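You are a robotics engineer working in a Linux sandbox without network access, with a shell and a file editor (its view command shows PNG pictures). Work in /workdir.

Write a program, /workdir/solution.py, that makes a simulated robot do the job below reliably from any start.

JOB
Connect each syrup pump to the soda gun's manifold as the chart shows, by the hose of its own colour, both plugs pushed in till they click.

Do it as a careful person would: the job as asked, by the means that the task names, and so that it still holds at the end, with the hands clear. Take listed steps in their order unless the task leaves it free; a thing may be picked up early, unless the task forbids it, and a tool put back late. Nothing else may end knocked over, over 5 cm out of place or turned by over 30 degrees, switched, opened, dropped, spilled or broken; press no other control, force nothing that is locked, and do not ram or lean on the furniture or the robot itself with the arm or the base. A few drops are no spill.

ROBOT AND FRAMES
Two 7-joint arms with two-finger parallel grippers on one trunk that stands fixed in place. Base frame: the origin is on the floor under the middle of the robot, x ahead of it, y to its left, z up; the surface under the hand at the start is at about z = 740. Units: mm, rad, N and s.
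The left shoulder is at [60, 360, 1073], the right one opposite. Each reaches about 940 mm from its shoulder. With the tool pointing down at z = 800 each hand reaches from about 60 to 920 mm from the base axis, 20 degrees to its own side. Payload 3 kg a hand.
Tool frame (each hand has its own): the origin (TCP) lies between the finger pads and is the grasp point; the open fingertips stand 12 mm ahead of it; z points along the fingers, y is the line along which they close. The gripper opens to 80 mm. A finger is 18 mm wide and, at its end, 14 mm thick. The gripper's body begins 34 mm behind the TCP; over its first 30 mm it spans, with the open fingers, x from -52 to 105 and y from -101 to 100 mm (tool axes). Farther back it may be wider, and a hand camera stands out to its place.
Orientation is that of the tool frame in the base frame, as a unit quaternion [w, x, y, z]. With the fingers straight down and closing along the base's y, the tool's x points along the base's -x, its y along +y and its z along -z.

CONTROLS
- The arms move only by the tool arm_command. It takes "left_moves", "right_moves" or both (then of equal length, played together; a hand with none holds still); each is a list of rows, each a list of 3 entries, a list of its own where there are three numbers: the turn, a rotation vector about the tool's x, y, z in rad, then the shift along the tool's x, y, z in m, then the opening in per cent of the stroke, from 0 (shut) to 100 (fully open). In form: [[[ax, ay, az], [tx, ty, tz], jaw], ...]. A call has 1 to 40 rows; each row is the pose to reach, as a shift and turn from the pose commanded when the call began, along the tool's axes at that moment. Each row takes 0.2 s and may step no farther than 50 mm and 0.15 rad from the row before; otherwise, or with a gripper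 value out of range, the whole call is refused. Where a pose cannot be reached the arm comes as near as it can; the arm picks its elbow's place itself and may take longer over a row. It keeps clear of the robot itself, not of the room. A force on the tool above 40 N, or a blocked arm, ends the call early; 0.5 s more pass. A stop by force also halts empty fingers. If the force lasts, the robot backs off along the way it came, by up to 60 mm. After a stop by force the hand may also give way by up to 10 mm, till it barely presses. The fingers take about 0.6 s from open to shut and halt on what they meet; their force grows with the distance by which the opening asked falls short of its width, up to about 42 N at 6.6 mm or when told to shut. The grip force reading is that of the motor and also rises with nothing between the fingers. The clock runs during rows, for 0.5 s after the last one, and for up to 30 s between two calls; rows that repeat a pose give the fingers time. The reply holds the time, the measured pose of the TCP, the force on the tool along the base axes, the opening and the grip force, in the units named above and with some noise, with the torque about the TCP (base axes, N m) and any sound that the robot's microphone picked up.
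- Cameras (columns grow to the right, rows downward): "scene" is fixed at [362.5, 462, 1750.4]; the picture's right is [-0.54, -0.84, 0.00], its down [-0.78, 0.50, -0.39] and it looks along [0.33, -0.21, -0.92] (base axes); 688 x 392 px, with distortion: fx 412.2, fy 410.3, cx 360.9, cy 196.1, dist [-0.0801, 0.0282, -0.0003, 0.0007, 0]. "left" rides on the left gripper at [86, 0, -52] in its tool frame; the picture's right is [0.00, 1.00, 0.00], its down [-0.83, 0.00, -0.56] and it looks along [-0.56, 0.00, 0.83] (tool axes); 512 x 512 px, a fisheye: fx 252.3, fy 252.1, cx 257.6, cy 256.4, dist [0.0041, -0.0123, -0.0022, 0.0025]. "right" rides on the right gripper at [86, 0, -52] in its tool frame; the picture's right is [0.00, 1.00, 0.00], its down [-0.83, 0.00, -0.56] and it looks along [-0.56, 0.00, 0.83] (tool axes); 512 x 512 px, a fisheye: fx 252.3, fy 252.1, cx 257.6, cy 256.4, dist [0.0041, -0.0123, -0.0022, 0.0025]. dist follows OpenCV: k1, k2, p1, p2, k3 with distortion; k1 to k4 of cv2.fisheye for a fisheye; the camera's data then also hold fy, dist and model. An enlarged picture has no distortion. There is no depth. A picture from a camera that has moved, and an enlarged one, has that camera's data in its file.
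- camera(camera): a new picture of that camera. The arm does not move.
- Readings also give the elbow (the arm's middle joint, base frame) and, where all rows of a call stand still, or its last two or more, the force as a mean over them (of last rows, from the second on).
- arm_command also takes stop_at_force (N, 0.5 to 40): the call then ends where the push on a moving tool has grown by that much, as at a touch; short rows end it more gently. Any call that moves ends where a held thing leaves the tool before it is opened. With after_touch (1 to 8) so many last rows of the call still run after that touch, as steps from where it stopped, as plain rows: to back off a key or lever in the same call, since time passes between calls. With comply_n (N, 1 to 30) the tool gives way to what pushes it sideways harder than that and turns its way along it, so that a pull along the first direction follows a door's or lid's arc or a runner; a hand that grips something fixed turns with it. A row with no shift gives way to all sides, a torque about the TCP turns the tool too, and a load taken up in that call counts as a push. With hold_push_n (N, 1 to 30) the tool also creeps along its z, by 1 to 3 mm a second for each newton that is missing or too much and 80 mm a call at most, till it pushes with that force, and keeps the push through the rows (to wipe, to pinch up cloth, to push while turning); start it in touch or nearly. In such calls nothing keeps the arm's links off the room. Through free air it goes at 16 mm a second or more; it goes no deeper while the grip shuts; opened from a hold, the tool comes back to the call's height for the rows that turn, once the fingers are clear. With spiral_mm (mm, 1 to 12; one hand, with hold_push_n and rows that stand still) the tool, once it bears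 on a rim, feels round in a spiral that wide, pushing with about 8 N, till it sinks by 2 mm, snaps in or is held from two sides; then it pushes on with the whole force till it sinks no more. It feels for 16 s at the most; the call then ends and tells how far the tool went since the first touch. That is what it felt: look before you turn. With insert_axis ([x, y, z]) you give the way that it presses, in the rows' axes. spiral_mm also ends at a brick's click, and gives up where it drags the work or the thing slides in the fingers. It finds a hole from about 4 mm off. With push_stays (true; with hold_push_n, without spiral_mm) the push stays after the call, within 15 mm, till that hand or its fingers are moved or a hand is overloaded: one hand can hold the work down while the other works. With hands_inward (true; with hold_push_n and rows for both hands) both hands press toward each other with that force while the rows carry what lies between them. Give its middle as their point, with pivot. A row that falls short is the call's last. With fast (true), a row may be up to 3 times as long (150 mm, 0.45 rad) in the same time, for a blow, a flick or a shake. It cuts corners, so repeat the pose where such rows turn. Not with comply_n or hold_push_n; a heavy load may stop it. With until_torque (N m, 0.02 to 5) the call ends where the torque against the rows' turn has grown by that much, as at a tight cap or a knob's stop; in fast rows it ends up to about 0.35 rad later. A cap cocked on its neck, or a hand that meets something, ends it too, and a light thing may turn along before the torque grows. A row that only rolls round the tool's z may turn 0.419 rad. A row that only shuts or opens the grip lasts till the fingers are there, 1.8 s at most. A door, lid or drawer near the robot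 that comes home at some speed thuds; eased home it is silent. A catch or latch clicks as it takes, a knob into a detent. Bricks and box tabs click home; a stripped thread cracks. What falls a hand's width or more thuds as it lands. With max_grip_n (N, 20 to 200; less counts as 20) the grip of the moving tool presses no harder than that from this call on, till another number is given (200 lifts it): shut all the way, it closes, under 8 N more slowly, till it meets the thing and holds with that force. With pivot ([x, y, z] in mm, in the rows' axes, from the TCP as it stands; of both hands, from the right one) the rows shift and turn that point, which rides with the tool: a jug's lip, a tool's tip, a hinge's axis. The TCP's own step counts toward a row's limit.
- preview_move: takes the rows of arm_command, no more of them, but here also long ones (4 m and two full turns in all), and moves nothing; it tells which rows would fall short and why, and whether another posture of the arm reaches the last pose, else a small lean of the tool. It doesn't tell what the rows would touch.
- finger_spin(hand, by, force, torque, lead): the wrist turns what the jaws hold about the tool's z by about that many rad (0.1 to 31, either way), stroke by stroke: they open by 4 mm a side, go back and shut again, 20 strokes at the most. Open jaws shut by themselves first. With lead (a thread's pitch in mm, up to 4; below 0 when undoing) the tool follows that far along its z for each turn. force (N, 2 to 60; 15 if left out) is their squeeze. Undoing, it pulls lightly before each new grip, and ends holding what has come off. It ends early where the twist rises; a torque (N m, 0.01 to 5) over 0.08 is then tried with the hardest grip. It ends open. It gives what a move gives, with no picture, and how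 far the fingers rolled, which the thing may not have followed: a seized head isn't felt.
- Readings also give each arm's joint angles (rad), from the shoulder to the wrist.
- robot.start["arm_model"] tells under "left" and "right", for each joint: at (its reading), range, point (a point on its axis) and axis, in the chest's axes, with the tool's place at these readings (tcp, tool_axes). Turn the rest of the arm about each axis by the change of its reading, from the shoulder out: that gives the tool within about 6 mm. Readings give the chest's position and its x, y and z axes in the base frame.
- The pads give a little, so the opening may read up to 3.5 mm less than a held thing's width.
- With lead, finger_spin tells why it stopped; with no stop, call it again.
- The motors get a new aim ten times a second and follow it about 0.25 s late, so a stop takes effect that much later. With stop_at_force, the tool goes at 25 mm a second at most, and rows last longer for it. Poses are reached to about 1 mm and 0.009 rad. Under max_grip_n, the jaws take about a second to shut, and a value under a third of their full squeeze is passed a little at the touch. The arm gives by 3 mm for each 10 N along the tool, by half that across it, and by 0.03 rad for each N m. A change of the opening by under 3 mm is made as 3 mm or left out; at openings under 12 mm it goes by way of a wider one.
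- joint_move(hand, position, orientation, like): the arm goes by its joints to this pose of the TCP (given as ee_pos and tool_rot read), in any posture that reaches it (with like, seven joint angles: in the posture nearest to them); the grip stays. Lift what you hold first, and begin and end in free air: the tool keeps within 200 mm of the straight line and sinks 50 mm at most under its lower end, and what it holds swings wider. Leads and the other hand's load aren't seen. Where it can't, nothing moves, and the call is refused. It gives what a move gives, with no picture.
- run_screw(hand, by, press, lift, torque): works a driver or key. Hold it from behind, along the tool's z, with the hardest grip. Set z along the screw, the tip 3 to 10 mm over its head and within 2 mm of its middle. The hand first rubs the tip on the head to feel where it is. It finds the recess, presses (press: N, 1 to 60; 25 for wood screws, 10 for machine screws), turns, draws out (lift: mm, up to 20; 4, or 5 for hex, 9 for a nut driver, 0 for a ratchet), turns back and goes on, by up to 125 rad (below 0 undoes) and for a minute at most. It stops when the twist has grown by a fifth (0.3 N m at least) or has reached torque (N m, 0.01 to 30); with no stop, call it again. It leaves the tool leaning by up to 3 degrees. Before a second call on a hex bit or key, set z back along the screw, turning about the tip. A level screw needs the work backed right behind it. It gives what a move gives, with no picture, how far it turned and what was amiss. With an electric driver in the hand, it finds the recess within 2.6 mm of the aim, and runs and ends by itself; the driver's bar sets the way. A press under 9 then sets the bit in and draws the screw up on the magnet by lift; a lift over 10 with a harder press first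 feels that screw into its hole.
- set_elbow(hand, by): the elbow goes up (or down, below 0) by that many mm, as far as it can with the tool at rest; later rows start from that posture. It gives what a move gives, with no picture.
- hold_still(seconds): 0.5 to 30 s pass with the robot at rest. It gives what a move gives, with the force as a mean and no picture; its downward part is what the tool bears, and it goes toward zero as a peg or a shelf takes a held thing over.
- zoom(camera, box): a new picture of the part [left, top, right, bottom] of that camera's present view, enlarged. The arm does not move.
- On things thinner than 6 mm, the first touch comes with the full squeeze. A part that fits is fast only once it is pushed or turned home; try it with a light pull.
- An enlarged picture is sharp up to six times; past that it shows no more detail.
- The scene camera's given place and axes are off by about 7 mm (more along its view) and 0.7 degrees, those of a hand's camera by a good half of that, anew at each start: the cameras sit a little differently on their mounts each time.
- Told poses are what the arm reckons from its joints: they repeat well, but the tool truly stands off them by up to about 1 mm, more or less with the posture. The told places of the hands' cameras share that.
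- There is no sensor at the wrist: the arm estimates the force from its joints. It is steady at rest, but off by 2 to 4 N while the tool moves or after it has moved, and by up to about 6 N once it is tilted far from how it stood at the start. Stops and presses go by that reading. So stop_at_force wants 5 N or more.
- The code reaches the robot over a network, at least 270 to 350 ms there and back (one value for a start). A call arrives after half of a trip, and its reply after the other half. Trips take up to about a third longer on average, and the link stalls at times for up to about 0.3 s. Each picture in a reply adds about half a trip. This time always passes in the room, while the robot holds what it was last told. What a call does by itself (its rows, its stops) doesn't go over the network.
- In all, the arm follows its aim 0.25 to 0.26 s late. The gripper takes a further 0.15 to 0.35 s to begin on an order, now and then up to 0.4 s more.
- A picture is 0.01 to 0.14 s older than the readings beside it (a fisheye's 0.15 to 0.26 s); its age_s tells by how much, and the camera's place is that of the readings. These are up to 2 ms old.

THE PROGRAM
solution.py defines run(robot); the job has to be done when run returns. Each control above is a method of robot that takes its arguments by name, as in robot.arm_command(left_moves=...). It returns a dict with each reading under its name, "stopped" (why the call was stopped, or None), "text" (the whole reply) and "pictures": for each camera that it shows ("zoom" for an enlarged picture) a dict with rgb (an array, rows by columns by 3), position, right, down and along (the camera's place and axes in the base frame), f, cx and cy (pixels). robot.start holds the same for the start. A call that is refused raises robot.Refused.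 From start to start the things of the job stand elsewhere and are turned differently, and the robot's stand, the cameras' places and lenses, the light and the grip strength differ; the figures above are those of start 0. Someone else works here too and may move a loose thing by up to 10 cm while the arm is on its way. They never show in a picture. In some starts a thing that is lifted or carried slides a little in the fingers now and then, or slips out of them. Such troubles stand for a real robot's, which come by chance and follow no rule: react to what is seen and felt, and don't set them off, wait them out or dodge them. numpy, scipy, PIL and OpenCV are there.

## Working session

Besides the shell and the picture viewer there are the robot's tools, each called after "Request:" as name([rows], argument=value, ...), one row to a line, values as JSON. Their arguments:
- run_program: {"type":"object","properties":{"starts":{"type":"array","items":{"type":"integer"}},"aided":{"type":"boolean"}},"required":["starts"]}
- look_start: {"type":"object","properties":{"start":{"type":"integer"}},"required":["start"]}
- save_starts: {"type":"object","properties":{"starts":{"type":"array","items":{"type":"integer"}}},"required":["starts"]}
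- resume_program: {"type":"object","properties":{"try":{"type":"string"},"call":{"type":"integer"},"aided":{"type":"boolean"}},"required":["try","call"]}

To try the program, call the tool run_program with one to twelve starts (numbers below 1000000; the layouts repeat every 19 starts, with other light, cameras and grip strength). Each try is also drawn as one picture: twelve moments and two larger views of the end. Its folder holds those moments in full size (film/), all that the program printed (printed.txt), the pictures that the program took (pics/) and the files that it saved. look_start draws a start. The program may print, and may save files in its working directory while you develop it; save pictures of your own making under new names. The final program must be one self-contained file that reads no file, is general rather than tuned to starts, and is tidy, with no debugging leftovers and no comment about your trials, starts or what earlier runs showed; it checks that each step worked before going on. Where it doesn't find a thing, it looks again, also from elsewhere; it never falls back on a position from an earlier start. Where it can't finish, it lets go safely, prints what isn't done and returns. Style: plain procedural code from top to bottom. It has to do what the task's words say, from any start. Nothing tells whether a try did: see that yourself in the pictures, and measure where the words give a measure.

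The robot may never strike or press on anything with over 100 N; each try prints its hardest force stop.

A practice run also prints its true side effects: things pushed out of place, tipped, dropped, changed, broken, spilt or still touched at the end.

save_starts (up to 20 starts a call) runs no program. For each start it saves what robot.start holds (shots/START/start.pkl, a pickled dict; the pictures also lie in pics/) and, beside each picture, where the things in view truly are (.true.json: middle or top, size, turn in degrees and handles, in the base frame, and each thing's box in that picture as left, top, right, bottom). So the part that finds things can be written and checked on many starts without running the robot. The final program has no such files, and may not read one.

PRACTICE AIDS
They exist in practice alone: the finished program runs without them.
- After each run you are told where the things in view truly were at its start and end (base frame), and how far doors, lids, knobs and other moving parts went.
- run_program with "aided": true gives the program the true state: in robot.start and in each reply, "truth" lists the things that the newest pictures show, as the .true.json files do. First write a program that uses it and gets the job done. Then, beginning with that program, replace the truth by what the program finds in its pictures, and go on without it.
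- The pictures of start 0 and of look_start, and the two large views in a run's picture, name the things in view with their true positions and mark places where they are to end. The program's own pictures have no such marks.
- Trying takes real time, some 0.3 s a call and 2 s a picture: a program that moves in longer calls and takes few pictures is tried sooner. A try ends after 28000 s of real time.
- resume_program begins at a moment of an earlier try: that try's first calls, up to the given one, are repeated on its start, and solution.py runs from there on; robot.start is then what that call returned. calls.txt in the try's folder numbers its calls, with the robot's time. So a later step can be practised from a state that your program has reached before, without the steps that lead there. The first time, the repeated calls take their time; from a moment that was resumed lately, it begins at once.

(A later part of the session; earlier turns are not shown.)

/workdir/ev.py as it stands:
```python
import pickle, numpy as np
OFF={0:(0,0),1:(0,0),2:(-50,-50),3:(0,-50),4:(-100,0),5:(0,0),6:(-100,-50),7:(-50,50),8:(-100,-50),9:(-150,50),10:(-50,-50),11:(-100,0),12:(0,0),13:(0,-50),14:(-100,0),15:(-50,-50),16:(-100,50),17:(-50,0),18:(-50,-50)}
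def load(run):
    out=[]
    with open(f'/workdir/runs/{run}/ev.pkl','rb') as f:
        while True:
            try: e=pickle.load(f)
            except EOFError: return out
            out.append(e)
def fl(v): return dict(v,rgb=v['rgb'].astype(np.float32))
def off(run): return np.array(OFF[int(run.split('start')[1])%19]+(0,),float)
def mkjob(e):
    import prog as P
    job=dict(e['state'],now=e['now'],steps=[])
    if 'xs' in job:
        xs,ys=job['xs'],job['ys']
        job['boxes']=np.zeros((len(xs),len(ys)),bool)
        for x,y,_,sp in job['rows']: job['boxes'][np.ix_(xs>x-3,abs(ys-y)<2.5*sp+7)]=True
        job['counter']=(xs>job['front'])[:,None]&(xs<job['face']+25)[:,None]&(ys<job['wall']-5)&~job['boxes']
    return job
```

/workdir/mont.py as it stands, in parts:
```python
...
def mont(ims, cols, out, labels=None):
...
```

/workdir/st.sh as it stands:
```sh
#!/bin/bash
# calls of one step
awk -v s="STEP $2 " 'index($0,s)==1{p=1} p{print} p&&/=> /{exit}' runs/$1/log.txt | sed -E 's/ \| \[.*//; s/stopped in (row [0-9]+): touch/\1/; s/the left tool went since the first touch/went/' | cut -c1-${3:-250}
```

Request:
run_program(starts=[114,115,116,117,118,121,126,127,128,129,131,132], aided=true)

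```text
start 114: the program ran to its end; ended at 1219 s after 527 calls; force stops 0; side effects: none; picture: runs/013_start114/film.png
truly, at the start (base frame, mm): red hose middle [690.0, 201.0, 744.0]; red hose plug middle [654.0, 451.0, 748.0], turned 8.0 degrees; red hose plug middle [726.0, -50.0, 748.0], turned -172.0 degrees; yellow hose middle [508.0, 312.0, 744.0]; yellow hose plug middle [517.0, 565.0, 748.0], turned -2.0 degrees; yellow hose plug middle [500.0, 59.0, 748.0], turned 178.0 degrees; green hose middle [728.0, 289.0, 744.0]; green hose plug middle [713.0, 541.0, 748.0], turned 4.0 degrees; green hose plug middle [744.0, 36.0, 748.0], turned -176.0 degrees; blue hose middle [525.0, 221.0, 744.0]; blue hose plug middle [544.0, 473.0, 748.0], turned -4.0 degrees; blue hose plug middle [505.0, -31.0, 748.0], turned 176.0 degrees; white hose middle [615.0, 224.0, 744.0]; white hose plug middle [587.0, 475.0, 748.0], turned 6.0 degrees; white hose plug middle [642.0, -28.0, 748.0], turned -174.0 degrees; steel cube middle [502.0, -135.0, 752.0], turned -94.0 degrees
truly, at the end (base frame, mm): red hose middle [667.0, 342.0, 766.0]; red hose plug middle [768.0, 508.0, 790.0], turned -89.0 degrees; red hose plug middle [768.0, 175.0, 789.0], turned -91.0 degrees; yellow hose middle [648.0, 340.0, 769.0]; yellow hose plug middle [768.0, 464.0, 790.0], turned -90.0 degrees; yellow hose plug middle [768.0, 215.0, 790.0], turned -90.0 degrees; green hose middle [666.0, 258.0, 762.0]; green hose plug middle [768.0, 420.0, 790.0], turned -89.0 degrees; green hose plug middle [768.0, 95.0, 790.0], turned -91.0 degrees; blue hose middle [663.0, 217.0, 767.0]; blue hose plug middle [768.0, 376.0, 789.0], turned -90.0 degrees; blue hose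 plug middle [768.0, 55.0, 790.0], turned -91.0 degrees; white hose middle [641.0, 231.0, 765.0]; white hose plug middle [767.0, 332.0, 790.0], turned -90.0 degrees; white hose plug middle [768.0, 135.0, 790.0], turned -90.0 degrees; soda gun middle [912.0, 219.0, 757.0], turned -90.0 degrees
All five hoses are connected.

start 115: the program ran to its end; ended at 1383 s after 587 calls; force stops 0; side effects: none; picture: runs/013_start115/film.png
truly, at the start (base frame, mm): red hose middle [723.0, 210.0, 744.0]; red hose plug middle [720.0, 463.0, 748.0], turned 1.0 degrees; red hose plug middle [729.0, -43.0, 748.0], turned -176.0 degrees; yellow hose middle [469.0, 254.0, 744.0]; yellow hose plug middle [469.0, 507.0, 748.0], turned 0.0 degrees; yellow hose plug middle [470.0, 1.0, 748.0], turned -180.0 degrees; green hose middle [743.0, 309.0, 744.0]; green hose plug middle [745.0, 562.0, 748.0], turned -1.0 degrees; green hose plug middle [758.0, 57.0, 748.0], turned -172.0 degrees; blue hose middle [660.0, 268.0, 744.0]; blue hose plug middle [654.0, 521.0, 748.0], turned 1.0 degrees; blue hose plug middle [666.0, 15.0, 748.0], turned -179.0 degrees; white hose middle [568.0, 299.0, 744.0]; white hose plug middle [555.0, 551.0, 748.0], turned 3.0 degrees; white hose plug middle [580.0, 46.0, 748.0], turned -177.0 degrees; steel cube middle [502.0, -135.0, 752.0], turned -94.0 degrees
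truly, at the end (base frame, mm): red hose middle [666.0, 342.0, 768.0]; red hose plug middle [768.0, 508.0, 790.0], turned -89.0 degrees; red hose plug middle [768.0, 176.0, 790.0], turned -91.0 degrees; yellow hose middle [647.0, 340.0, 771.0]; yellow hose plug middle [768.0, 464.0, 790.0], turned -90.0 degrees; yellow hose plug middle [768.0, 215.0, 790.0], turned -90.0 degrees; green hose middle [665.0, 258.0, 763.0]; green hose plug middle [768.0, 420.0, 790.0], turned -89.0 degrees; green hose plug middle [768.0, 96.0, 790.0], turned -91.0 degrees; blue hose middle [663.0, 217.0, 768.0]; blue hose plug middle [767.0, 376.0, 790.0], turned -90.0 degrees; blue hose plug middle [768.0, 56.0, 790.0], turned -91.0 degrees; white hose middle [641.0, 231.0, 765.0]; white hose plug middle [768.0, 332.0, 789.0], turned -90.0 degrees; white hose plug middle [768.0, 135.0, 790.0], turned -90.0 degrees; soda gun middle [912.0, 219.0, 757.0], turned -90.0 degrees
All five hoses are connected.

start 116: the program ran to its end; ended at 867 s after 407 calls; force stops 0; side effects: none; picture: runs/013_start116/film.png
truly, at the start (base frame, mm): red hose middle [562.0, 140.0, 746.0]; red hose plug middle [621.0, 384.0, 749.0], turned -20.0 degrees; red hose plug middle [527.0, -111.0, 748.0], turned 172.0 degrees; yellow hose middle [429.0, 239.0, 744.0]; yellow hose plug middle [426.0, 492.0, 748.0], turned 1.0 degrees; yellow hose plug middle [432.0, -14.0, 748.0], turned -179.0 degrees; green hose middle [642.0, 189.0, 745.0]; green hose plug middle [659.0, 439.0, 748.0], turned 4.0 degrees; green hose plug middle [575.0, -53.0, 748.0], turned 158.0 degrees; blue hose middle [500.0, 248.0, 744.0]; blue hose plug middle [491.0, 501.0, 748.0], turned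 2.0 degrees; blue hose plug middle [508.0, -5.0, 748.0], turned -178.0 degrees; white hose middle [620.0, 154.0, 744.0]; white hose plug middle [541.0, 394.0, 748.0], turned 18.0 degrees; white hose plug middle [695.0, -88.0, 748.0], turned -164.0 degrees; steel cap middle [575.0, -175.0, 752.0], turned 90.0 degrees
truly, at the end (base frame, mm): red hose middle [616.0, 292.0, 769.0]; red hose plug middle [718.0, 458.0, 790.0], turned -89.0 degrees; red hose plug middle [718.0, 125.0, 790.0], turned -90.0 degrees; yellow hose middle [597.0, 290.0, 770.0]; yellow hose plug middle [718.0, 414.0, 790.0], turned -90.0 degrees; yellow hose plug middle [718.0, 165.0, 789.0], turned -90.0 degrees; green hose middle [614.0, 208.0, 764.0]; green hose plug middle [717.0, 370.0, 789.0], turned -89.0 degrees; green hose plug middle [718.0, 45.0, 790.0], turned -90.0 degrees; blue hose middle [612.0, 166.0, 774.0]; blue hose plug middle [718.0, 326.0, 790.0], turned -90.0 degrees; blue hose plug middle [718.0, 5.0, 790.0], turned -91.0 degrees; white hose middle [592.0, 182.0, 764.0]; white hose plug middle [718.0, 282.0, 790.0], turned -90.0 degrees; white hose plug middle [718.0, 85.0, 790.0], turned -89.0 degrees; soda gun middle [862.0, 169.0, 757.0], turned -90.0 degrees
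All five hoses are connected.

start 117: the program ran to its end; ended at 1142 s after 506 calls; force stops 0; side effects: none; picture: runs/013_start117/film.png
truly, at the start (base frame, mm): red hose middle [634.0, 189.0, 744.0]; red hose plug middle [627.0, 442.0, 748.0], turned 2.0 degrees; red hose plug middle [641.0, -63.0, 748.0], turned -178.0 degrees; yellow hose middle [512.0, 201.0, 744.0]; yellow hose plug middle [509.0, 454.0, 748.0], turned 1.0 degrees; yellow hose plug middle [514.0, -52.0, 748.0], turned -179.0 degrees; green hose middle [674.0, 192.0, 744.0]; green hose plug middle [666.0, 445.0, 748.0], turned 2.0 degrees; green hose plug middle [683.0, -61.0, 748.0], turned -178.0 degrees; blue hose middle [552.0, 219.0, 744.0]; blue hose plug middle [550.0, 472.0, 748.0], turned 0.0 degrees; blue hose plug middle [553.0, -34.0, 748.0], turned -180.0 degrees; white hose middle [586.0, 199.0, 744.0]; white hose plug middle [583.0, 452.0, 748.0], turned 1.0 degrees; white hose plug middle [588.0, -54.0, 748.0], turned -179.0 degrees; steel cap middle [625.0, -175.0, 752.0], turned 90.0 degrees
truly, at the end (base frame, mm): red hose middle [666.0, 293.0, 768.0]; red hose plug middle [768.0, 458.0, 790.0], turned -89.0 degrees; red hose plug middle [768.0, 126.0, 790.0], turned -91.0 degrees; yellow hose middle [648.0, 289.0, 769.0]; yellow hose plug middle [767.0, 414.0, 790.0], turned -90.0 degrees; yellow hose plug middle [768.0, 165.0, 790.0], turned -89.0 degrees; green hose middle [665.0, 209.0, 763.0]; green hose plug middle [768.0, 370.0, 790.0], turned -89.0 degrees; green hose plug middle [768.0, 46.0, 789.0], turned -91.0 degrees; blue hose middle [661.0, 166.0, 773.0]; blue hose plug middle [768.0, 326.0, 790.0], turned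 -89.0 degrees; blue hose plug middle [768.0, 6.0, 790.0], turned -91.0 degrees; white hose middle [642.0, 181.0, 764.0]; white hose plug middle [768.0, 282.0, 789.0], turned -90.0 degrees; white hose plug middle [768.0, 85.0, 790.0], turned -90.0 degrees; soda gun middle [912.0, 169.0, 757.0], turned -90.0 degrees
All five hoses are connected.

start 118: the program ran to its end; ended at 1310 s after 632 calls; force stops 0; side effects: none; picture: runs/013_start118/film.png
truly, at the start (base frame, mm): red hose middle [647.0, 213.0, 746.0]; red hose plug middle [603.0, 461.0, 749.0], turned 14.0 degrees; red hose plug middle [684.0, -37.0, 748.0], turned -172.0 degrees; yellow hose middle [410.0, 192.0, 744.0]; yellow hose plug middle [425.0, 444.0, 748.0], turned -3.0 degrees; yellow hose plug middle [396.0, -61.0, 748.0], turned 177.0 degrees; green hose middle [624.0, 285.0, 745.0]; green hose plug middle [625.0, 536.0, 749.0], turned -3.0 degrees; green hose plug middle [611.0, 33.0, 748.0], turned 172.0 degrees; blue hose middle [443.0, 309.0, 744.0]; blue hose plug middle [440.0, 562.0, 748.0], turned 1.0 degrees; blue hose plug middle [446.0, 56.0, 748.0], turned -179.0 degrees; white hose middle [514.0, 292.0, 744.0]; white hose plug middle [536.0, 544.0, 748.0], turned -5.0 degrees; white hose plug middle [491.0, 40.0, 748.0], turned 175.0 degrees; steel cap middle [525.0, -125.0, 752.0], turned 90.0 degrees
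truly, at the end (base frame, mm): red hose middle [526.0, 267.0, 762.0]; red hose plug middle [609.0, 431.0, 793.0], turned -50.0 degrees; red hose plug middle [668.0, 175.0, 790.0], turned -89.0 degrees; yellow hose middle [550.0, 340.0, 762.0]; yellow hose plug middle [668.0, 464.0, 790.0], turned -90.0 degrees; yellow hose plug middle [668.0, 215.0, 790.0], turned -90.0 degrees; green hose middle [564.0, 263.0, 771.0]; green hose plug middle [668.0, 420.0, 790.0], turned -90.0 degrees; green hose plug middle [668.0, 95.0, 790.0], turned -91.0 degrees; blue hose middle [564.0, 216.0, 765.0]; blue hose plug middle [668.0, 376.0, 790.0], turned -90.0 degrees; blue hose plug middle [668.0, 55.0, 790.0], turned -90.0 degrees; white hose middle [540.0, 232.0, 770.0]; white hose plug middle [668.0, 332.0, 790.0], turned -90.0 degrees; white hose plug middle [668.0, 135.0, 790.0], turned -90.0 degrees; soda gun middle [812.0, 219.0, 757.0], turned -90.0 degrees
Not connected: red hose at its pump end

start 121: the program ran to its end; ended at 1014 s after 448 calls; force stops 0; side effects: none; picture: runs/013_start121/film.png
truly, at the start (base frame, mm): red hose middle [591.0, 321.0, 744.0]; red hose plug middle [591.0, 574.0, 748.0], turned 0.0 degrees; red hose plug middle [589.0, 68.0, 748.0], turned 180.0 degrees; yellow hose middle [447.0, 265.0, 744.0]; yellow hose plug middle [442.0, 518.0, 748.0], turned 2.0 degrees; yellow hose plug middle [442.0, 12.0, 748.0], turned 178.0 degrees; green hose middle [665.0, 286.0, 744.0]; green hose plug middle [668.0, 539.0, 748.0], turned -1.0 degrees; green hose plug middle [662.0, 33.0, 748.0], turned 179.0 degrees; blue hose middle [471.0, 357.0, 744.0]; blue hose plug middle [456.0, 610.0, 748.0], turned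 3.0 degrees; blue hose plug middle [487.0, 105.0, 748.0], turned -177.0 degrees; white hose middle [539.0, 340.0, 744.0]; white hose plug middle [532.0, 593.0, 748.0], turned 2.0 degrees; white hose plug middle [546.0, 87.0, 748.0], turned -178.0 degrees; steel cap middle [575.0, -75.0, 752.0], turned 90.0 degrees
truly, at the end (base frame, mm): red hose middle [616.0, 392.0, 769.0]; red hose plug middle [718.0, 558.0, 790.0], turned -89.0 degrees; red hose plug middle [718.0, 225.0, 790.0], turned -91.0 degrees; yellow hose middle [597.0, 390.0, 770.0]; yellow hose plug middle [718.0, 514.0, 790.0], turned -89.0 degrees; yellow hose plug middle [718.0, 265.0, 790.0], turned -90.0 degrees; green hose middle [615.0, 308.0, 764.0]; green hose plug middle [718.0, 470.0, 790.0], turned -90.0 degrees; green hose plug middle [718.0, 145.0, 790.0], turned -91.0 degrees; blue hose middle [611.0, 267.0, 774.0]; blue hose plug middle [718.0, 426.0, 789.0], turned -90.0 degrees; blue hose plug middle [718.0, 105.0, 790.0], turned -91.0 degrees; white hose middle [592.0, 282.0, 764.0]; white hose plug middle [718.0, 382.0, 790.0], turned -90.0 degrees; white hose plug middle [718.0, 185.0, 790.0], turned -90.0 degrees; red napkin middle [643.0, -362.0, 765.0], its own corners [[636.0, -388.0, 744.0], [708.0, -439.0, 749.0], [660.0, -418.0, 754.0], [591.0, -285.0, 774.0]], 18% lying open
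All five hoses are connected.

start 126: the program ran to its end; ended at 927 s after 409 calls; force stops 0; side effects: none; picture: runs/013_start126/film.png
truly, at the start (base frame, mm): red hose middle [693.0, 249.0, 744.0]; red hose plug middle [742.0, 498.0, 748.0], turned -11.0 degrees; red hose plug middle [647.0, 1.0, 748.0], turned 172.0 degrees; yellow hose middle [487.0, 173.0, 744.0]; yellow hose plug middle [497.0, 426.0, 748.0], turned -2.0 degrees; yellow hose plug middle [477.0, -80.0, 748.0], turned 178.0 degrees; green hose middle [708.0, 314.0, 749.0]; green hose plug middle [661.0, 561.0, 749.0], turned -164.0 degrees; green hose plug middle [707.0, 63.0, 748.0], turned -6.0 degrees; blue hose middle [532.0, 193.0, 744.0]; blue hose plug middle [530.0, 446.0, 748.0], turned 0.0 degrees; blue hose plug middle [533.0, -60.0, 748.0], turned -180.0 degrees; white hose middle [587.0, 217.0, 744.0]; white hose plug middle [589.0, 470.0, 748.0], turned 0.0 degrees; white hose plug middle [585.0, -36.0, 748.0], turned 180.0 degrees; steel cube middle [502.0, -135.0, 752.0], turned -94.0 degrees
truly, at the end (base frame, mm): red hose middle [666.0, 341.0, 770.0]; red hose plug middle [768.0, 508.0, 790.0], turned -88.0 degrees; red hose plug middle [768.0, 175.0, 790.0], turned -90.0 degrees; yellow hose middle [647.0, 340.0, 771.0]; yellow hose plug middle [768.0, 464.0, 790.0], turned -90.0 degrees; yellow hose plug middle [768.0, 215.0, 790.0], turned -90.0 degrees; green hose middle [664.0, 257.0, 768.0]; green hose plug middle [766.0, 420.0, 789.0], turned 91.0 degrees; green hose plug middle [768.0, 96.0, 790.0], turned 89.0 degrees; blue hose middle [661.0, 216.0, 775.0]; blue hose plug middle [768.0, 376.0, 790.0], turned -89.0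 degrees; blue hose plug middle [768.0, 55.0, 790.0], turned -91.0 degrees; white hose middle [642.0, 232.0, 766.0]; white hose plug middle [768.0, 332.0, 790.0], turned -90.0 degrees; white hose plug middle [768.0, 135.0, 790.0], turned -90.0 degrees; soda gun middle [912.0, 219.0, 757.0], turned -90.0 degrees
All five hoses are connected.

start 127: the program ran to its end; ended at 990 s after 431 calls; force stops 1, the hardest at 42 N; side effects: none; picture: runs/013_start127/film.png
truly, at the start (base frame, mm): red hose middle [641.0, 223.0, 744.0]; red hose plug middle [644.0, 476.0, 748.0], turned 4.0 degrees; red hose plug middle [634.0, -29.0, 748.0], turned -177.0 degrees; yellow hose middle [495.0, 149.0, 744.0]; yellow hose plug middle [497.0, 402.0, 748.0], turned 0.0 degrees; yellow hose plug middle [494.0, -104.0, 748.0], turned 180.0 degrees; green hose middle [713.0, 207.0, 744.0]; green hose plug middle [682.0, 458.0, 748.0], turned 7.0 degrees; green hose plug middle [745.0, -44.0, 748.0], turned -173.0 degrees; blue hose middle [522.0, 236.0, 744.0]; blue hose plug middle [508.0, 489.0, 748.0], turned 3.0 degrees; blue hose plug middle [535.0, -16.0, 748.0], turned -177.0 degrees; white hose middle [638.0, 183.0, 746.0]; white hose plug middle [577.0, 428.0, 748.0], turned 15.0 degrees; white hose plug middle [704.0, -61.0, 748.0], turned -162.0 degrees; steel cap middle [625.0, -175.0, 752.0], turned 90.0 degrees
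truly, at the end (base frame, mm): red hose middle [669.0, 284.0, 766.0]; red hose plug middle [768.0, 458.0, 790.0], turned -88.0 degrees; red hose plug middle [768.0, 126.0, 790.0], turned -91.0 degrees; yellow hose middle [647.0, 290.0, 770.0]; yellow hose plug middle [768.0, 414.0, 789.0], turned -90.0 degrees; yellow hose plug middle [768.0, 165.0, 790.0], turned -90.0 degrees; green hose middle [666.0, 208.0, 762.0]; green hose plug middle [768.0, 370.0, 790.0], turned -89.0 degrees; green hose plug middle [768.0, 45.0, 790.0], turned -90.0 degrees; blue hose middle [661.0, 167.0, 773.0]; blue hose plug middle [768.0, 326.0, 790.0], turned -89.0 degrees; blue hose plug middle [768.0, 5.0, 790.0], turned -90.0 degrees; white hose middle [651.0, 214.0, 765.0]; white hose plug middle [768.0, 283.0, 790.0], turned -91.0 degrees; white hose plug middle [768.0, 85.0, 790.0], turned -90.0 degrees; soda gun middle [912.0, 169.0, 757.0], turned -90.0 degrees
All five hoses are connected.

start 128: the program ran to its end; ended at 971 s after 440 calls; force stops 0; side effects: none; picture: runs/013_start128/film.png
truly, at the start (base frame, mm): red hose middle [582.0, 255.0, 744.0]; red hose plug middle [669.0, 492.0, 748.0], turned -22.0 degrees; red hose plug middle [536.0, 8.0, 748.0], turned 179.0 degrees; yellow hose middle [415.0, 312.0, 744.0]; yellow hose plug middle [413.0, 566.0, 748.0], turned 0.0 degrees; yellow hose plug middle [417.0, 60.0, 748.0], turned -180.0 degrees; green hose middle [607.0, 231.0, 746.0]; green hose plug middle [575.0, 482.0, 748.0], turned 7.0 degrees; green hose plug middle [636.0, -20.0, 748.0], turned -175.0 degrees; blue hose middle [470.0, 178.0, 746.0]; blue hose plug middle [444.0, 429.0, 748.0], turned 7.0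 degrees; blue hose plug middle [482.0, -75.0, 748.0], turned -180.0 degrees; white hose middle [476.0, 260.0, 744.0]; white hose plug middle [503.0, 512.0, 748.0], turned -5.0 degrees; white hose plug middle [438.0, 10.0, 748.0], turned 171.0 degrees; cobbler shaker middle [705.0, -125.0, 790.0], turned 90.0 degrees
truly, at the end (base frame, mm): red hose middle [567.0, 342.0, 768.0]; red hose plug middle [668.0, 508.0, 790.0], turned -90.0 degrees; red hose plug middle [668.0, 175.0, 790.0], turned -91.0 degrees; yellow hose middle [547.0, 340.0, 770.0]; yellow hose plug middle [668.0, 464.0, 790.0], turned -90.0 degrees; yellow hose plug middle [668.0, 215.0, 790.0], turned -90.0 degrees; green hose middle [565.0, 257.0, 764.0]; green hose plug middle [668.0, 420.0, 790.0], turned -89.0 degrees; green hose plug middle [668.0, 95.0, 790.0], turned -90.0 degrees; blue hose middle [562.0, 216.0, 769.0]; blue hose plug middle [668.0, 376.0, 790.0], turned -89.0 degrees; blue hose plug middle [668.0, 55.0, 790.0], turned -91.0 degrees; white hose middle [542.0, 231.0, 766.0]; white hose plug middle [668.0, 332.0, 790.0], turned -90.0 degrees; white hose plug middle [668.0, 135.0, 790.0], turned -90.0 degrees; red napkin middle [593.0, -412.0, 765.0], its own corners [[586.0, -438.0, 744.0], [658.0, -489.0, 749.0], [610.0, -468.0, 754.0], [541.0, -335.0, 774.0]], 18% lying open
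All five hoses are connected.

start 129: the program ran to its end; ended at 914 s after 436 calls; force stops 0; side effects: none; picture: runs/013_start129/film.png
truly, at the start (base frame, mm): red hose middle [634.0, 133.0, 747.0]; red hose plug middle [703.0, 374.0, 749.0], turned 170.0 degrees; red hose plug middle [531.0, -98.0, 749.0], turned -26.0 degrees; yellow hose middle [436.0, 145.0, 744.0]; yellow hose plug middle [446.0, 398.0, 748.0], turned -2.0 degrees; yellow hose plug middle [426.0, -108.0, 748.0], turned 178.0 degrees; green hose middle [603.0, 175.0, 745.0]; green hose plug middle [599.0, 427.0, 750.0], turned 179.0 degrees; green hose plug middle [624.0, -77.0, 750.0], turned 7.0 degrees; blue hose middle [498.0, 212.0, 744.0]; blue hose plug middle [510.0, 465.0, 748.0], turned -3.0 degrees; blue hose plug middle [487.0, -41.0, 748.0], turned 177.0 degrees; white hose middle [545.0, 232.0, 744.0]; white hose plug middle [555.0, 485.0, 748.0], turned -2.0 degrees; white hose plug middle [535.0, -21.0, 748.0], turned 178.0 degrees; steel cube middle [452.0, -185.0, 752.0], turned -94.0 degrees
truly, at the end (base frame, mm): red hose middle [616.0, 291.0, 766.0]; red hose plug middle [718.0, 458.0, 790.0], turned 92.0 degrees; red hose plug middle [718.0, 125.0, 789.0], turned 88.0 degrees; yellow hose middle [597.0, 290.0, 770.0]; yellow hose plug middle [718.0, 414.0, 790.0], turned -90.0 degrees; yellow hose plug middle [718.0, 165.0, 790.0], turned -91.0 degrees; green hose middle [614.0, 207.0, 770.0]; green hose plug middle [718.0, 370.0, 790.0], turned 91.0 degrees; green hose plug middle [718.0, 45.0, 790.0], turned 89.0 degrees; blue hose middle [612.0, 166.0, 775.0]; blue hose plug middle [718.0, 326.0, 790.0], turned -90.0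 degrees; blue hose plug middle [718.0, 5.0, 790.0], turned -90.0 degrees; white hose middle [591.0, 181.0, 765.0]; white hose plug middle [718.0, 282.0, 789.0], turned -90.0 degrees; white hose plug middle [718.0, 85.0, 790.0], turned -90.0 degrees; soda gun middle [862.0, 169.0, 757.0], turned -90.0 degrees
All five hoses are connected.

start 131: the program ran to its end; ended at 1669 s after 686 calls; force stops 0; side effects: none; picture: runs/013_start131/film.png
truly, at the start (base frame, mm): red hose middle [594.0, 252.0, 744.0]; red hose plug middle [600.0, 505.0, 748.0], turned -1.0 degrees; red hose plug middle [588.0, -1.0, 748.0], turned 179.0 degrees; yellow hose middle [452.0, 270.0, 744.0]; yellow hose plug middle [467.0, 522.0, 748.0], turned -3.0 degrees; yellow hose plug middle [437.0, 17.0, 748.0], turned 177.0 degrees; green hose middle [642.0, 241.0, 744.0]; green hose plug middle [655.0, 493.0, 748.0], turned -3.0 degrees; green hose plug middle [629.0, -12.0, 748.0], turned 177.0 degrees; blue hose middle [491.0, 197.0, 744.0]; blue hose plug middle [504.0, 450.0, 748.0], turned -3.0 degrees; blue hose plug middle [479.0, -56.0, 748.0], turned 177.0 degrees; white hose middle [529.0, 286.0, 744.0]; white hose plug middle [533.0, 540.0, 748.0], turned -1.0 degrees; white hose plug middle [524.0, 34.0, 748.0], turned 179.0 degrees; steel cap middle [575.0, -125.0, 752.0], turned 90.0 degrees
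truly, at the end (base frame, mm): red hose middle [616.0, 342.0, 769.0]; red hose plug middle [718.0, 508.0, 790.0], turned -89.0 degrees; red hose plug middle [718.0, 175.0, 790.0], turned -91.0 degrees; yellow hose middle [597.0, 340.0, 770.0]; yellow hose plug middle [718.0, 464.0, 790.0], turned -90.0 degrees; yellow hose plug middle [718.0, 215.0, 791.0], turned -90.0 degrees; green hose middle [615.0, 258.0, 763.0]; green hose plug middle [718.0, 420.0, 790.0], turned -89.0 degrees; green hose plug middle [718.0, 95.0, 790.0], turned -91.0 degrees; blue hose middle [613.0, 216.0, 765.0]; blue hose plug middle [718.0, 376.0, 790.0], turned -89.0 degrees; blue hose plug middle [717.0, 55.0, 790.0], turned -91.0 degrees; white hose middle [592.0, 232.0, 765.0]; white hose plug middle [718.0, 332.0, 790.0], turned -90.0 degrees; white hose plug middle [718.0, 135.0, 790.0], turned -90.0 degrees; soda gun middle [862.0, 219.0, 757.0], turned -90.0 degrees
All five hoses are connected.

start 132: the program ran to its end; ended at 1070 s after 491 calls; force stops 0; side effects: none; picture: runs/013_start132/film.png
truly, at the start (base frame, mm): red hose middle [594.0, 230.0, 744.0]; red hose plug middle [592.0, 483.0, 748.0], turned 2.0 degrees; red hose plug middle [591.0, -23.0, 748.0], turned 178.0 degrees; yellow hose middle [458.0, 136.0, 744.0]; yellow hose plug middle [456.0, 389.0, 748.0], turned 1.0 degrees; yellow hose plug middle [460.0, -117.0, 748.0], turned -180.0 degrees; green hose middle [650.0, 256.0, 744.0]; green hose plug middle [607.0, 505.0, 748.0], turned 8.0 degrees; green hose plug middle [674.0, 5.0, 748.0], turned 179.0 degrees; blue hose middle [516.0, 141.0, 744.0]; blue hose plug middle [516.0, 394.0, 748.0], turned 0.0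 degrees; blue hose plug middle [517.0, -112.0, 748.0], turned -180.0 degrees; white hose middle [624.0, 151.0, 747.0]; white hose plug middle [697.0, 390.0, 749.0], turned -27.0 degrees; white hose plug middle [608.0, -100.0, 748.0], turned -180.0 degrees; steel cap middle [575.0, -175.0, 752.0], turned 90.0 degrees
truly, at the end (base frame, mm): red hose middle [616.0, 292.0, 772.0]; red hose plug middle [718.0, 458.0, 790.0], turned -89.0 degrees; red hose plug middle [718.0, 125.0, 790.0], turned -91.0 degrees; yellow hose middle [597.0, 290.0, 773.0]; yellow hose plug middle [718.0, 414.0, 790.0], turned -90.0 degrees; yellow hose plug middle [718.0, 165.0, 790.0], turned -90.0 degrees; green hose middle [615.0, 208.0, 765.0]; green hose plug middle [718.0, 370.0, 790.0], turned -90.0 degrees; green hose plug middle [718.0, 45.0, 790.0], turned -90.0 degrees; blue hose middle [611.0, 166.0, 775.0]; blue hose plug middle [718.0, 326.0, 790.0], turned -90.0 degrees; blue hose plug middle [718.0, 5.0, 790.0], turned -90.0 degrees; white hose middle [592.0, 181.0, 764.0]; white hose plug middle [718.0, 282.0, 790.0], turned -91.0 degrees; white hose plug middle [718.0, 85.0, 790.0], turned -90.0 degrees; soda gun middle [862.0, 169.0, 757.0], turned -90.0 degrees
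All five hoses are connected.
```

```bash
cd /workdir; for s in 118 131; do echo "== $s"; ./sl2.sh 013_start$s 0 40 | cut -c1-190; done
```

```text
== 118
 > r0(76,460,105) r1(-4,-33,-88) y0(255,443,87) y1(283,-58,-92) g0(54,535,86) g1(69,36,-98) b0(239,560,92) b1(233,59,-90) w0(143,543,86) w1(188,43,-96)
1 shift y0(255,443,87) [[0,0,0,6.5],y0(297,443,98)] > y0(297,443,97)
2 shift b0(239,561,91) [[20,0,0,0],b0(284,561,102)] > b0(283,561,103) b1(232,64,-90)
3 shift b1(232,64,-90) [[0,0,0,0],b1(244,64,-93)] > b1(243,65,-92)
4 shift w0(143,544,85) [[20,0,0,0],w0(236,544,109)] > w0(234,541,108)
5 shift w1(187,45,-95) [[0,0,0,0],w1(200,45,-99)] > w1(199,45,-96)
6 rake r0(76,460,105) [[630.2,420,756.1],[518.8,420,756.1]] > r0(191,457,114) r1(-1,-5,-70) g0(168,534,87) g1(58,52,-81)
7 rake g1(58,52,-81) [[644.8,158,756.1],[522.8,158,756.1]] > r0(180,470,92) r1(66,-3,-54) g0(166,543,88) g1(147,47,-73) w1(199,44,-92)
8 shift g1(147,47,-73) [[0,0,0,0],g1(156,47,-75)] > r1(67,-6,-60) g1(155,47,-78)
9 rake r1(67,-6,-60) [[610,36,756.1],[547.6,36,756.1]] > r1(130,-25,-78)
10 shift b1(243,65,-93) [[0,0,0,0],b1(272,65,-101)] > b1(269,64,-97)
11 shift w1(199,44,-91) [[0,0,0,0],w1(236,24,-100)] > w0(224,524,95) w1(236,23,-99)
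12 shift g0(164,544,87) [[20,0,0,0],g0(248,544,108)] > r0(239,474,108) r1(132,-16,-81) g0(245,547,104) g1(158,54,-83)
13 shift g1(158,54,-83) [[0,0,0,6.5],g1(180,54,-88)] > g1(179,54,-90)
14 shift b0(281,562,101) [[20,0,7,0],b0(291,562,104)] > b0(290,561,104)
15 connect b0(290,561,104) > b1(266,10,-99) -b0
16 shift r0(239,474,108) [[0,0,0,6.5],r0(268,494,113)] > r0(265,493,110) r1(137,10,-80) g0(264,568,99) g1(175,78,-86) b1(267,16,-99) w0(228,525,97)
17 slide w0(228,525,97) [[466.4,184,753.2],[0.6,38,0]] > w0(227,563,98) w1(223,61,-94)
18 shift b1(267,19,-97) [[-12,0,0,4.6],b1(240,9,-90)] > b1(239,10,-91)
19 connect b1(239,10,-91) > -b1
20 shift w1(223,61,-92) [[0,0,0,0],w1(244,61,-98)] > w1(244,61,-97)
21 shift g1(174,78,-87) [[0,0,0,6.5],g1(200,78,-94)] > g1(199,78,-94)
22 shift r1(138,10,-80) [[-12,0,0,0],r1(164,10,-87)] > r1(164,8,-89)
23 connect r1(164,8,-89) > r0(271,540,110) g0(269,596,101) g1(186,102,-89) -r1
24 shift r0(271,540,110) [[20,0,0,6.5],r0(292,530,116)] > r0(281,534,109) g0(271,591,95)
25 shift r0(281,534,109) [[0,0,0,6.5],r0(300,524,115)] > r0(294,526,110) g0(281,585,92)
26 slide y1(282,-59,-92) [[397.2,64,753.2],[1.1,-38,-0]] > y0(292,407,92) y1(283,-96,-93)
27 connect y0(292,407,92) > y1(302,114,-101) g0(276,585,91) g1(177,98,-86) -y0
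28 connect y1(302,114,-101) > -y1
29 connect g1(177,98,-86) > r0(286,411,106) g0(277,463,94) -g1
30 connect g0(277,463,94) > r0(54,432,42) -g0
31 connect w1(244,61,-98) > w0(234,515,90) -w1
32 connect w0(234,515,90) > -w0 > r0(52,438,44) > r0(58,429,40)
== 131
 > r0(131,504,90) r1(141,3,-91) y0(265,522,87) y1(292,20,-92) g0(76,492,86) g1(100,-8,-91) b0(227,449,88) b1(250,-51,-95) w0(198,539,89) w1(205,36,-89)
1 shift r0(131,505,90) [[0,0,0,0],r0(164,505,99)] > r0(165,504,100)
2 shift r1(141,4,-91) [[0,0,0,0],r1(164,4,-97)] > r1(164,5,-97)
3 rake g0(76,492,88) [[667,450,756.1],[619,450,756.1]] > g0(128,492,98)
4 shift g1(101,-7,-91) [[0,0,0,0],g1(124,-7,-97)] > g1(125,-7,-97)
5 connect g1(125,-7,-97) FAILED > g0(121,461,95) g1(126,-38,-88)
6 connect g1(125,-37,-87) FAILED > w1(206,36,-85)
7 connect g1(125,-36,-88) > g0(107,484,77) -g1
8 connect g0(107,484,77) nopush FAILED > g0(49,441,44)
9 rake g0(49,441,44) [[664,400,756.1],[556,400,756.1]] > r0(186,503,87) g0(172,478,82)
10 slide r0(186,503,87) [[570,52,753.2],[-1.4,30,0]] > r0(186,513,84) r1(168,17,-98) g0(172,487,80)
11 connect b1(250,-51,-95) nopush > b0(234,432,89) -b1
12 connect r1(167,17,-98) FAILED > r0(198,535,87) r1(168,35,-85) g0(171,493,84) b0(229,454,110) w0(211,572,94) w1(206,69,-87)
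13 shift g0(172,494,86) [[0,0,0,6.5],g0(160,496,83)] > g0(160,496,82)
14 connect g0(160,496,82) nopush > -g0
15 shift b0(229,455,109) [[0,0,0,6.5],b0(164,468,92)] > b0(163,466,90)
16 connect b0(163,466,90) > -b0
17 shift r0(198,535,89) [[0,0,0,6.5],r0(172,535,82)] > r0(172,536,83)
18 connect r0(172,536,83) > r1(180,118,-81) -r0
19 shift r1(180,117,-80) [[0,0,0,6.5],r1(248,135,-99)] > r1(250,135,-98)
20 connect r1(250,135,-98) FAILED
21 connect r1(250,135,-97) > -r1
22 connect w0(211,571,89) nopush nopush > w1(197,-37,-75) -w0
23 connect w1(197,-37,-75) > -w1
24 connect y0(265,521,87) > y1(304,111,-104) -y0
25 connect y1(304,111,-104) > -y1
```

```bash
cd /workdir && for r in runs/013*; do echo -n "${r:5}: steps $(grep -c ^STEP $r/log.txt) failed $(grep -c FAILED $r/log.txt) caughtF $(grep -c 'caught False' $r/log.txt) spiral $(grep -c 'arm_c \[5\]' $r/log.txt) pushF $(grep -c 'push False' $r/log.txt) "; grep -E "heard: snap" $r/log.txt | awk '{print $3}' | sort | uniq -c | tr -s ' \n' ' '; grep -oE "leant|its limit|blocked|left the|heard: [a-r,t-z]\w+" $r/log.txt | sort | uniq -c | tr -s ' \n' ' '; echo; done; ls runs/013_start126; grep -i -E "plug|click|seat" runs/013_start126/*.txt | grep -v log.txt | head -5 | cut -c1-300
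```

```text
013_start114: steps 22 failed 2 caughtF 9 spiral 12 pushF 2  6 [28] 1 [32] 3 [35] 
013_start115: steps 27 failed 1 caughtF 6 spiral 15 pushF 1  10 [28] 
013_start116: steps 19 failed 0 caughtF 1 spiral 2 pushF 0  9 [28] 1 [35] 
013_start117: steps 21 failed 2 caughtF 11 spiral 7 pushF 0  10 [28] 
013_start118: steps 32 failed 0 caughtF 1 spiral 1 pushF 0  9 [28] 
013_start121: steps 19 failed 1 caughtF 4 spiral 7 pushF 2  9 [28] 1 [39] 
013_start126: steps 19 failed 1 caughtF 3 spiral 4 pushF 0  10 [28] 
013_start127: steps 18 failed 2 caughtF 6 spiral 8 pushF 4  8 [28] 2 [32]  1 its limit 
013_start128: steps 21 failed 0 caughtF 1 spiral 6 pushF 0  10 [28] 
013_start129: steps 20 failed 0 caughtF 3 spiral 4 pushF 0  10 [28] 
013_start131: steps 25 failed 5 caughtF 18 spiral 24 pushF 5  5 [28] 1 [32] 4 [35] 
013_start132: steps 23 failed 2 caughtF 5 spiral 7 pushF 0  10 [28] 
calls.txt
ev.pkl
film
film.png
log.txt
pics
printed.txt
solution.py
```

```bash
cd /workdir && grep -m1 ROWS runs/013_start131/log.txt; for n in 5 7 8; do ./st.sh 013_start131 $n 250 | grep -A40 offset | grep -v "^  =>" | sed -E 's/ t [0-9.]+//; s/ elb [0-9]+//; s/arm_c//; s/stopped in row 2: //'| cut -c1-170 | head -$((n==8?34:24)); done
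```

```text
ROWS [[729.1, 421.3, 789.8, 44.0], [730.7, 136.1, 789.2, 40.0]] mount [5.584, 0.581, 2.395, -0.003, -0.007, -0.004]
   offset [-0.8, 0.0, 8.1]
   118   [688.8, 96.2, 796.1] F [-0.8, -1.0, 0.7] o 15.6 
   119  [10] [700.3, 96.1, 796.1] F [-0.2, 0.5, 0.4] o 15.6 ['row 9']
   120  [5] [706.0, 95.0, 796.0] F [-1.3, -1.0, 0.9] o 15.6 ['went: [3.2, -1.4, -0.4]', 'it sank and bears again, or is held from two sides']
   121   [706.0, 95.0, 796.0] F [5.6, -2.4, -0.6] o 15.6 
   122  [7] [705.9, 95.3, 796.0] F [6.2, -8.2, -1.7] o 15.6 
   123   [705.8, 95.3, 796.0] F [12.4, -9.5, -3.1] o 15.6 
   caught False
   124   [686.7, 100.3, 790.9] F [0.0, -0.5, 1.2] o 15.6 
   125  [10] [699.0, 99.5, 788.9] F [-2.1, -0.3, 0.7] o 15.6 ['row 10']
   126  [5] [700.0, 110.7, 790.9] F [-8.5, -0.8, -2.1] o 15.6 ['went: [0.9, 11.0, 1.8]']
   127   [693.2, 96.9, 804.3] F [-0.8, -0.1, 1.6] o 15.6 
   128  [10] [698.5, 96.4, 804.5] F [-1.7, -0.6, 1.4] o 15.6 ['row 6']
   129  [5] [706.9, 96.4, 799.7] F [-2.0, -1.6, 1.7] o 15.6 ['went: [8.1, 0.1, -4.5]', 'it sank and bears again, or is held from two sides']
   130   [706.8, 96.4, 799.6] F [4.5, -2.9, 0.1] o 15.6 
   131  [7] [706.8, 96.8, 799.6] F [4.9, -9.1, -1.0] o 15.6 
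   132   [706.7, 96.8, 799.6] F [11.5, -10.6, -3.1] o 15.6 
   caught False
   133   [687.0, 100.2, 785.5] F [-0.5, -0.7, 1.0] o 15.6 
   134  [10] [699.4, 100.0, 785.0] F [-0.9, -0.3, 0.7] o 15.6 ['row 10']
   135  [5] [699.8, 96.4, 790.2] F [-9.5, 2.2, 0.5] o 15.6 ['went: [0.0, -3.4, 5.1]']
   136   [606.8, -37.6, 843.3] F [-1.2, 1.0, 1.2] o 15.6 
   137   [605.9, -35.0, 781.2] F [-1.5, 1.2, 1.3] o 15.6 
   138  [12] [605.3, -34.7, 776.0] F [-1.7, 0.8, 2.0] o 15.6 
   offset [-1.2, -0.0, 7.9]
   201   [688.8, 95.9, 796.7] F [-0.3, 0.3, 1.1] o 15.6 
   202  [10] [706.2, 96.7, 797.2] F [-0.2, -0.7, 0.9] o 15.6 ['row 12']
   203   [706.1, 96.7, 797.1] F [5.3, -0.5, 0.4] o 15.6 
   204  [7] [704.8, 97.1, 797.1] F [-1.5, -0.8, 1.5] o 15.6 ['row 6']
   205   [704.8, 96.9, 797.0] F [1.0, -1.2, 0.7] o 15.6 
   caught True
   206  [28] [712.4, 96.4, 797.4] F [-3.8, 0.9, 1.8] o 15.6 ['heard: snap', 'row 10']
   push True gap 0.0
   207   [712.3, 96.4, 797.4] F [-2.1, 0.0, 1.0] o 23.5 
   208   [642.1, 97.2, 916.3] F [-0.1, -1.3, 1.0] o 23.5 
   offset [-0.3, 0.0, 7.8]
   222   [687.4, 420.2, 796.2] F [-1.2, 0.0, 1.1] o 16.0 
   223  [10] [706.1, 421.0, 796.3] F [0.1, -0.1, 0.4] o 15.6 ['row 13']
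   224   [706.1, 421.1, 796.2] F [5.7, -0.5, -0.2] o 15.6 
   225  [7] [705.5, 421.6, 796.4] F [3.7, -6.9, 0.5] o 15.6 
   226   [703.6, 421.3, 796.5] F [4.2, -5.6, 0.6] o 15.6 
   caught False
   227   [688.3, 425.5, 790.6] F [-0.7, -0.3, 0.7] o 15.6 
   228  [10] [697.2, 424.9, 790.1] F [-1.6, -0.7, 0.7] o 15.6 ['row 8']
   229  [5] [706.9, 420.6, 798.1] F [-2.3, 0.2, 0.6] o 15.6 ['went: [9.7, -4.3, 7.6]', 'it sank and bears again, or is held from two sides']
   230   [706.9, 420.6, 798.0] F [3.7, -0.1, -0.7] o 15.6 
   231  [7] [706.8, 421.0, 798.0] F [2.1, -6.2, -0.3] o 15.6 
   232   [706.4, 421.0, 798.0] F [6.3, -6.6, -1.8] o 15.6 
   caught False
   233   [686.3, 424.9, 802.7] F [-0.9, 0.3, 0.7] o 15.6 
   234  [10] [698.1, 424.9, 802.1] F [-2.1, -0.6, 0.8] o 15.6 ['row 9']
   235  [5] [700.0, 428.8, 801.3] F [-6.9, -2.3, -0.6] o 15.6 ['went: [2.0, 3.9, -1.0]']
   236   [692.0, 422.1, 787.3] F [-0.4, -0.5, 1.0] o 15.6 
   237  [10] [699.1, 422.2, 786.9] F [-1.1, -0.7, -1.1] o 15.6 ['row 7']
   238  [5] [703.1, 420.9, 791.0] F [-2.2, -0.1, 0.3] o 15.6 ['went: [3.8, -1.5, 3.8]', 'it sank and bears again, or is held from two sides']
   239   [701.2, 421.0, 790.6] F [-0.5, 0.0, -0.1] o 15.6 
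   240  [7] [701.3, 421.3, 790.6] F [-1.3, -1.4, -0.1] o 15.6 ['row 6']
   241   [701.0, 421.3, 790.5] F [-1.1, -0.2, 0.7] o 15.6 
   caught True
   242  [28] [704.3, 420.9, 790.2] F [-5.3, -0.7, 2.2] o 15.6 ['row 7']
   243  [35] [713.0, 421.3, 787.9] F [1.2, 0.2, 1.7] o 15.6 ['row 11']
   push False gap -1.4
   244   [712.2, 421.2, 786.7] F [-0.4, -0.8, 0.8] o 23.8 
   245  [8] [706.5, 420.8, 797.3] F [-1.1, -1.2, 0.1] o 23.8 
   246   [706.3, 420.9, 797.1] F [-0.8, -0.6, 0.3] o 0.0 
   247   [706.4, 420.9, 797.2] F [-0.7, -0.6, 0.4] o 24.1 
   248   [636.5, 421.9, 916.4] F [-0.6, -0.3, 0.2] o 24.1 
```

```bash
cd /workdir && python3 - <<'E'
from ev import *; import cv2; from mont import mont
E=load('012_start110'); ims=[];lab=[]
for e in E:
    if 'connect' in e['who'] and 'pick_up' not in e['who']:
        im=e['view']['rgb'][170:330,176:336,::-1].astype(np.float32); im=(255*(im/np.percentile(im,99)).clip(0,1)**.7).astype(np.uint8)
        ims.append(cv2.resize(im,None,fx=2,fy=2,interpolation=cv2.INTER_CUBIC)); lab.append(str(e['n']))
print(lab); mont(ims[:12],6,'v/a.png',lab[:12])
E
```

```text
['137', '174', '219', '278', '308', '337', '540', '581', '641', '682', '701', '726', '745', '782', '823', '865', '906']
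```

View /workdir/v/a.png

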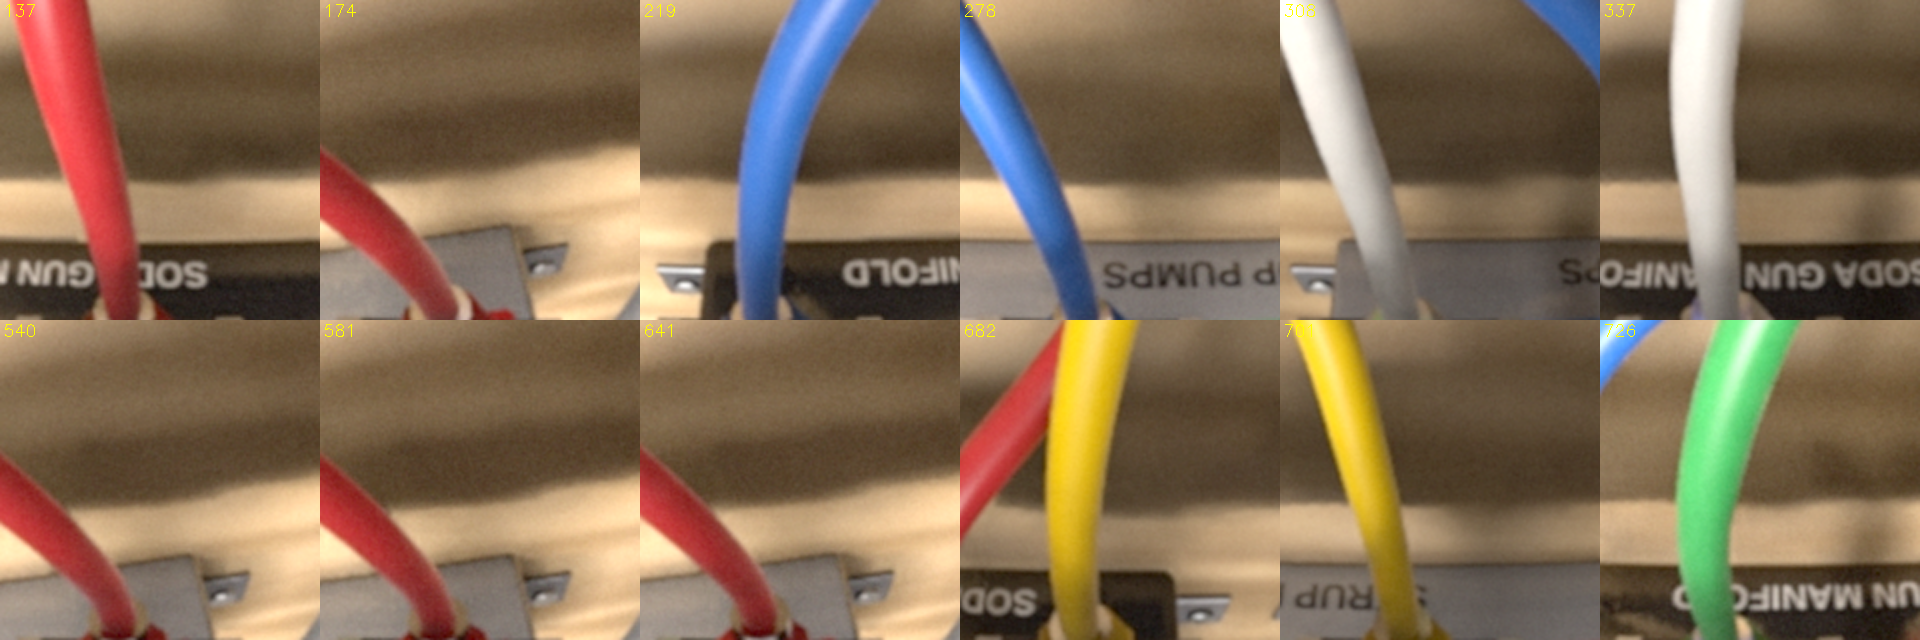

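```bash
cd /workdir && python3 - <<'E'
from ev import *; import cv2; from mont import mont
E=load('012_start110'); ims=[];lab=[]
for e in E:
    if 'connect' in e['who'] and 'pick_up' not in e['who'] and e['n'] in (137,174,540,581,782):
        im=e['view']['rgb'][305:425,206:306,::-1].astype(np.float32); im=(255*(im/np.percentile(im,97)).clip(0,1)**.6).astype(np.uint8)
        ims.append(cv2.resize(im,None,fx=3.5,fy=3.5,interpolation=cv2.INTER_CUBIC)); lab.append(str(e['n']))
mont(ims,5,'v/a.png',lab)
E
```

```text
(no output)
```

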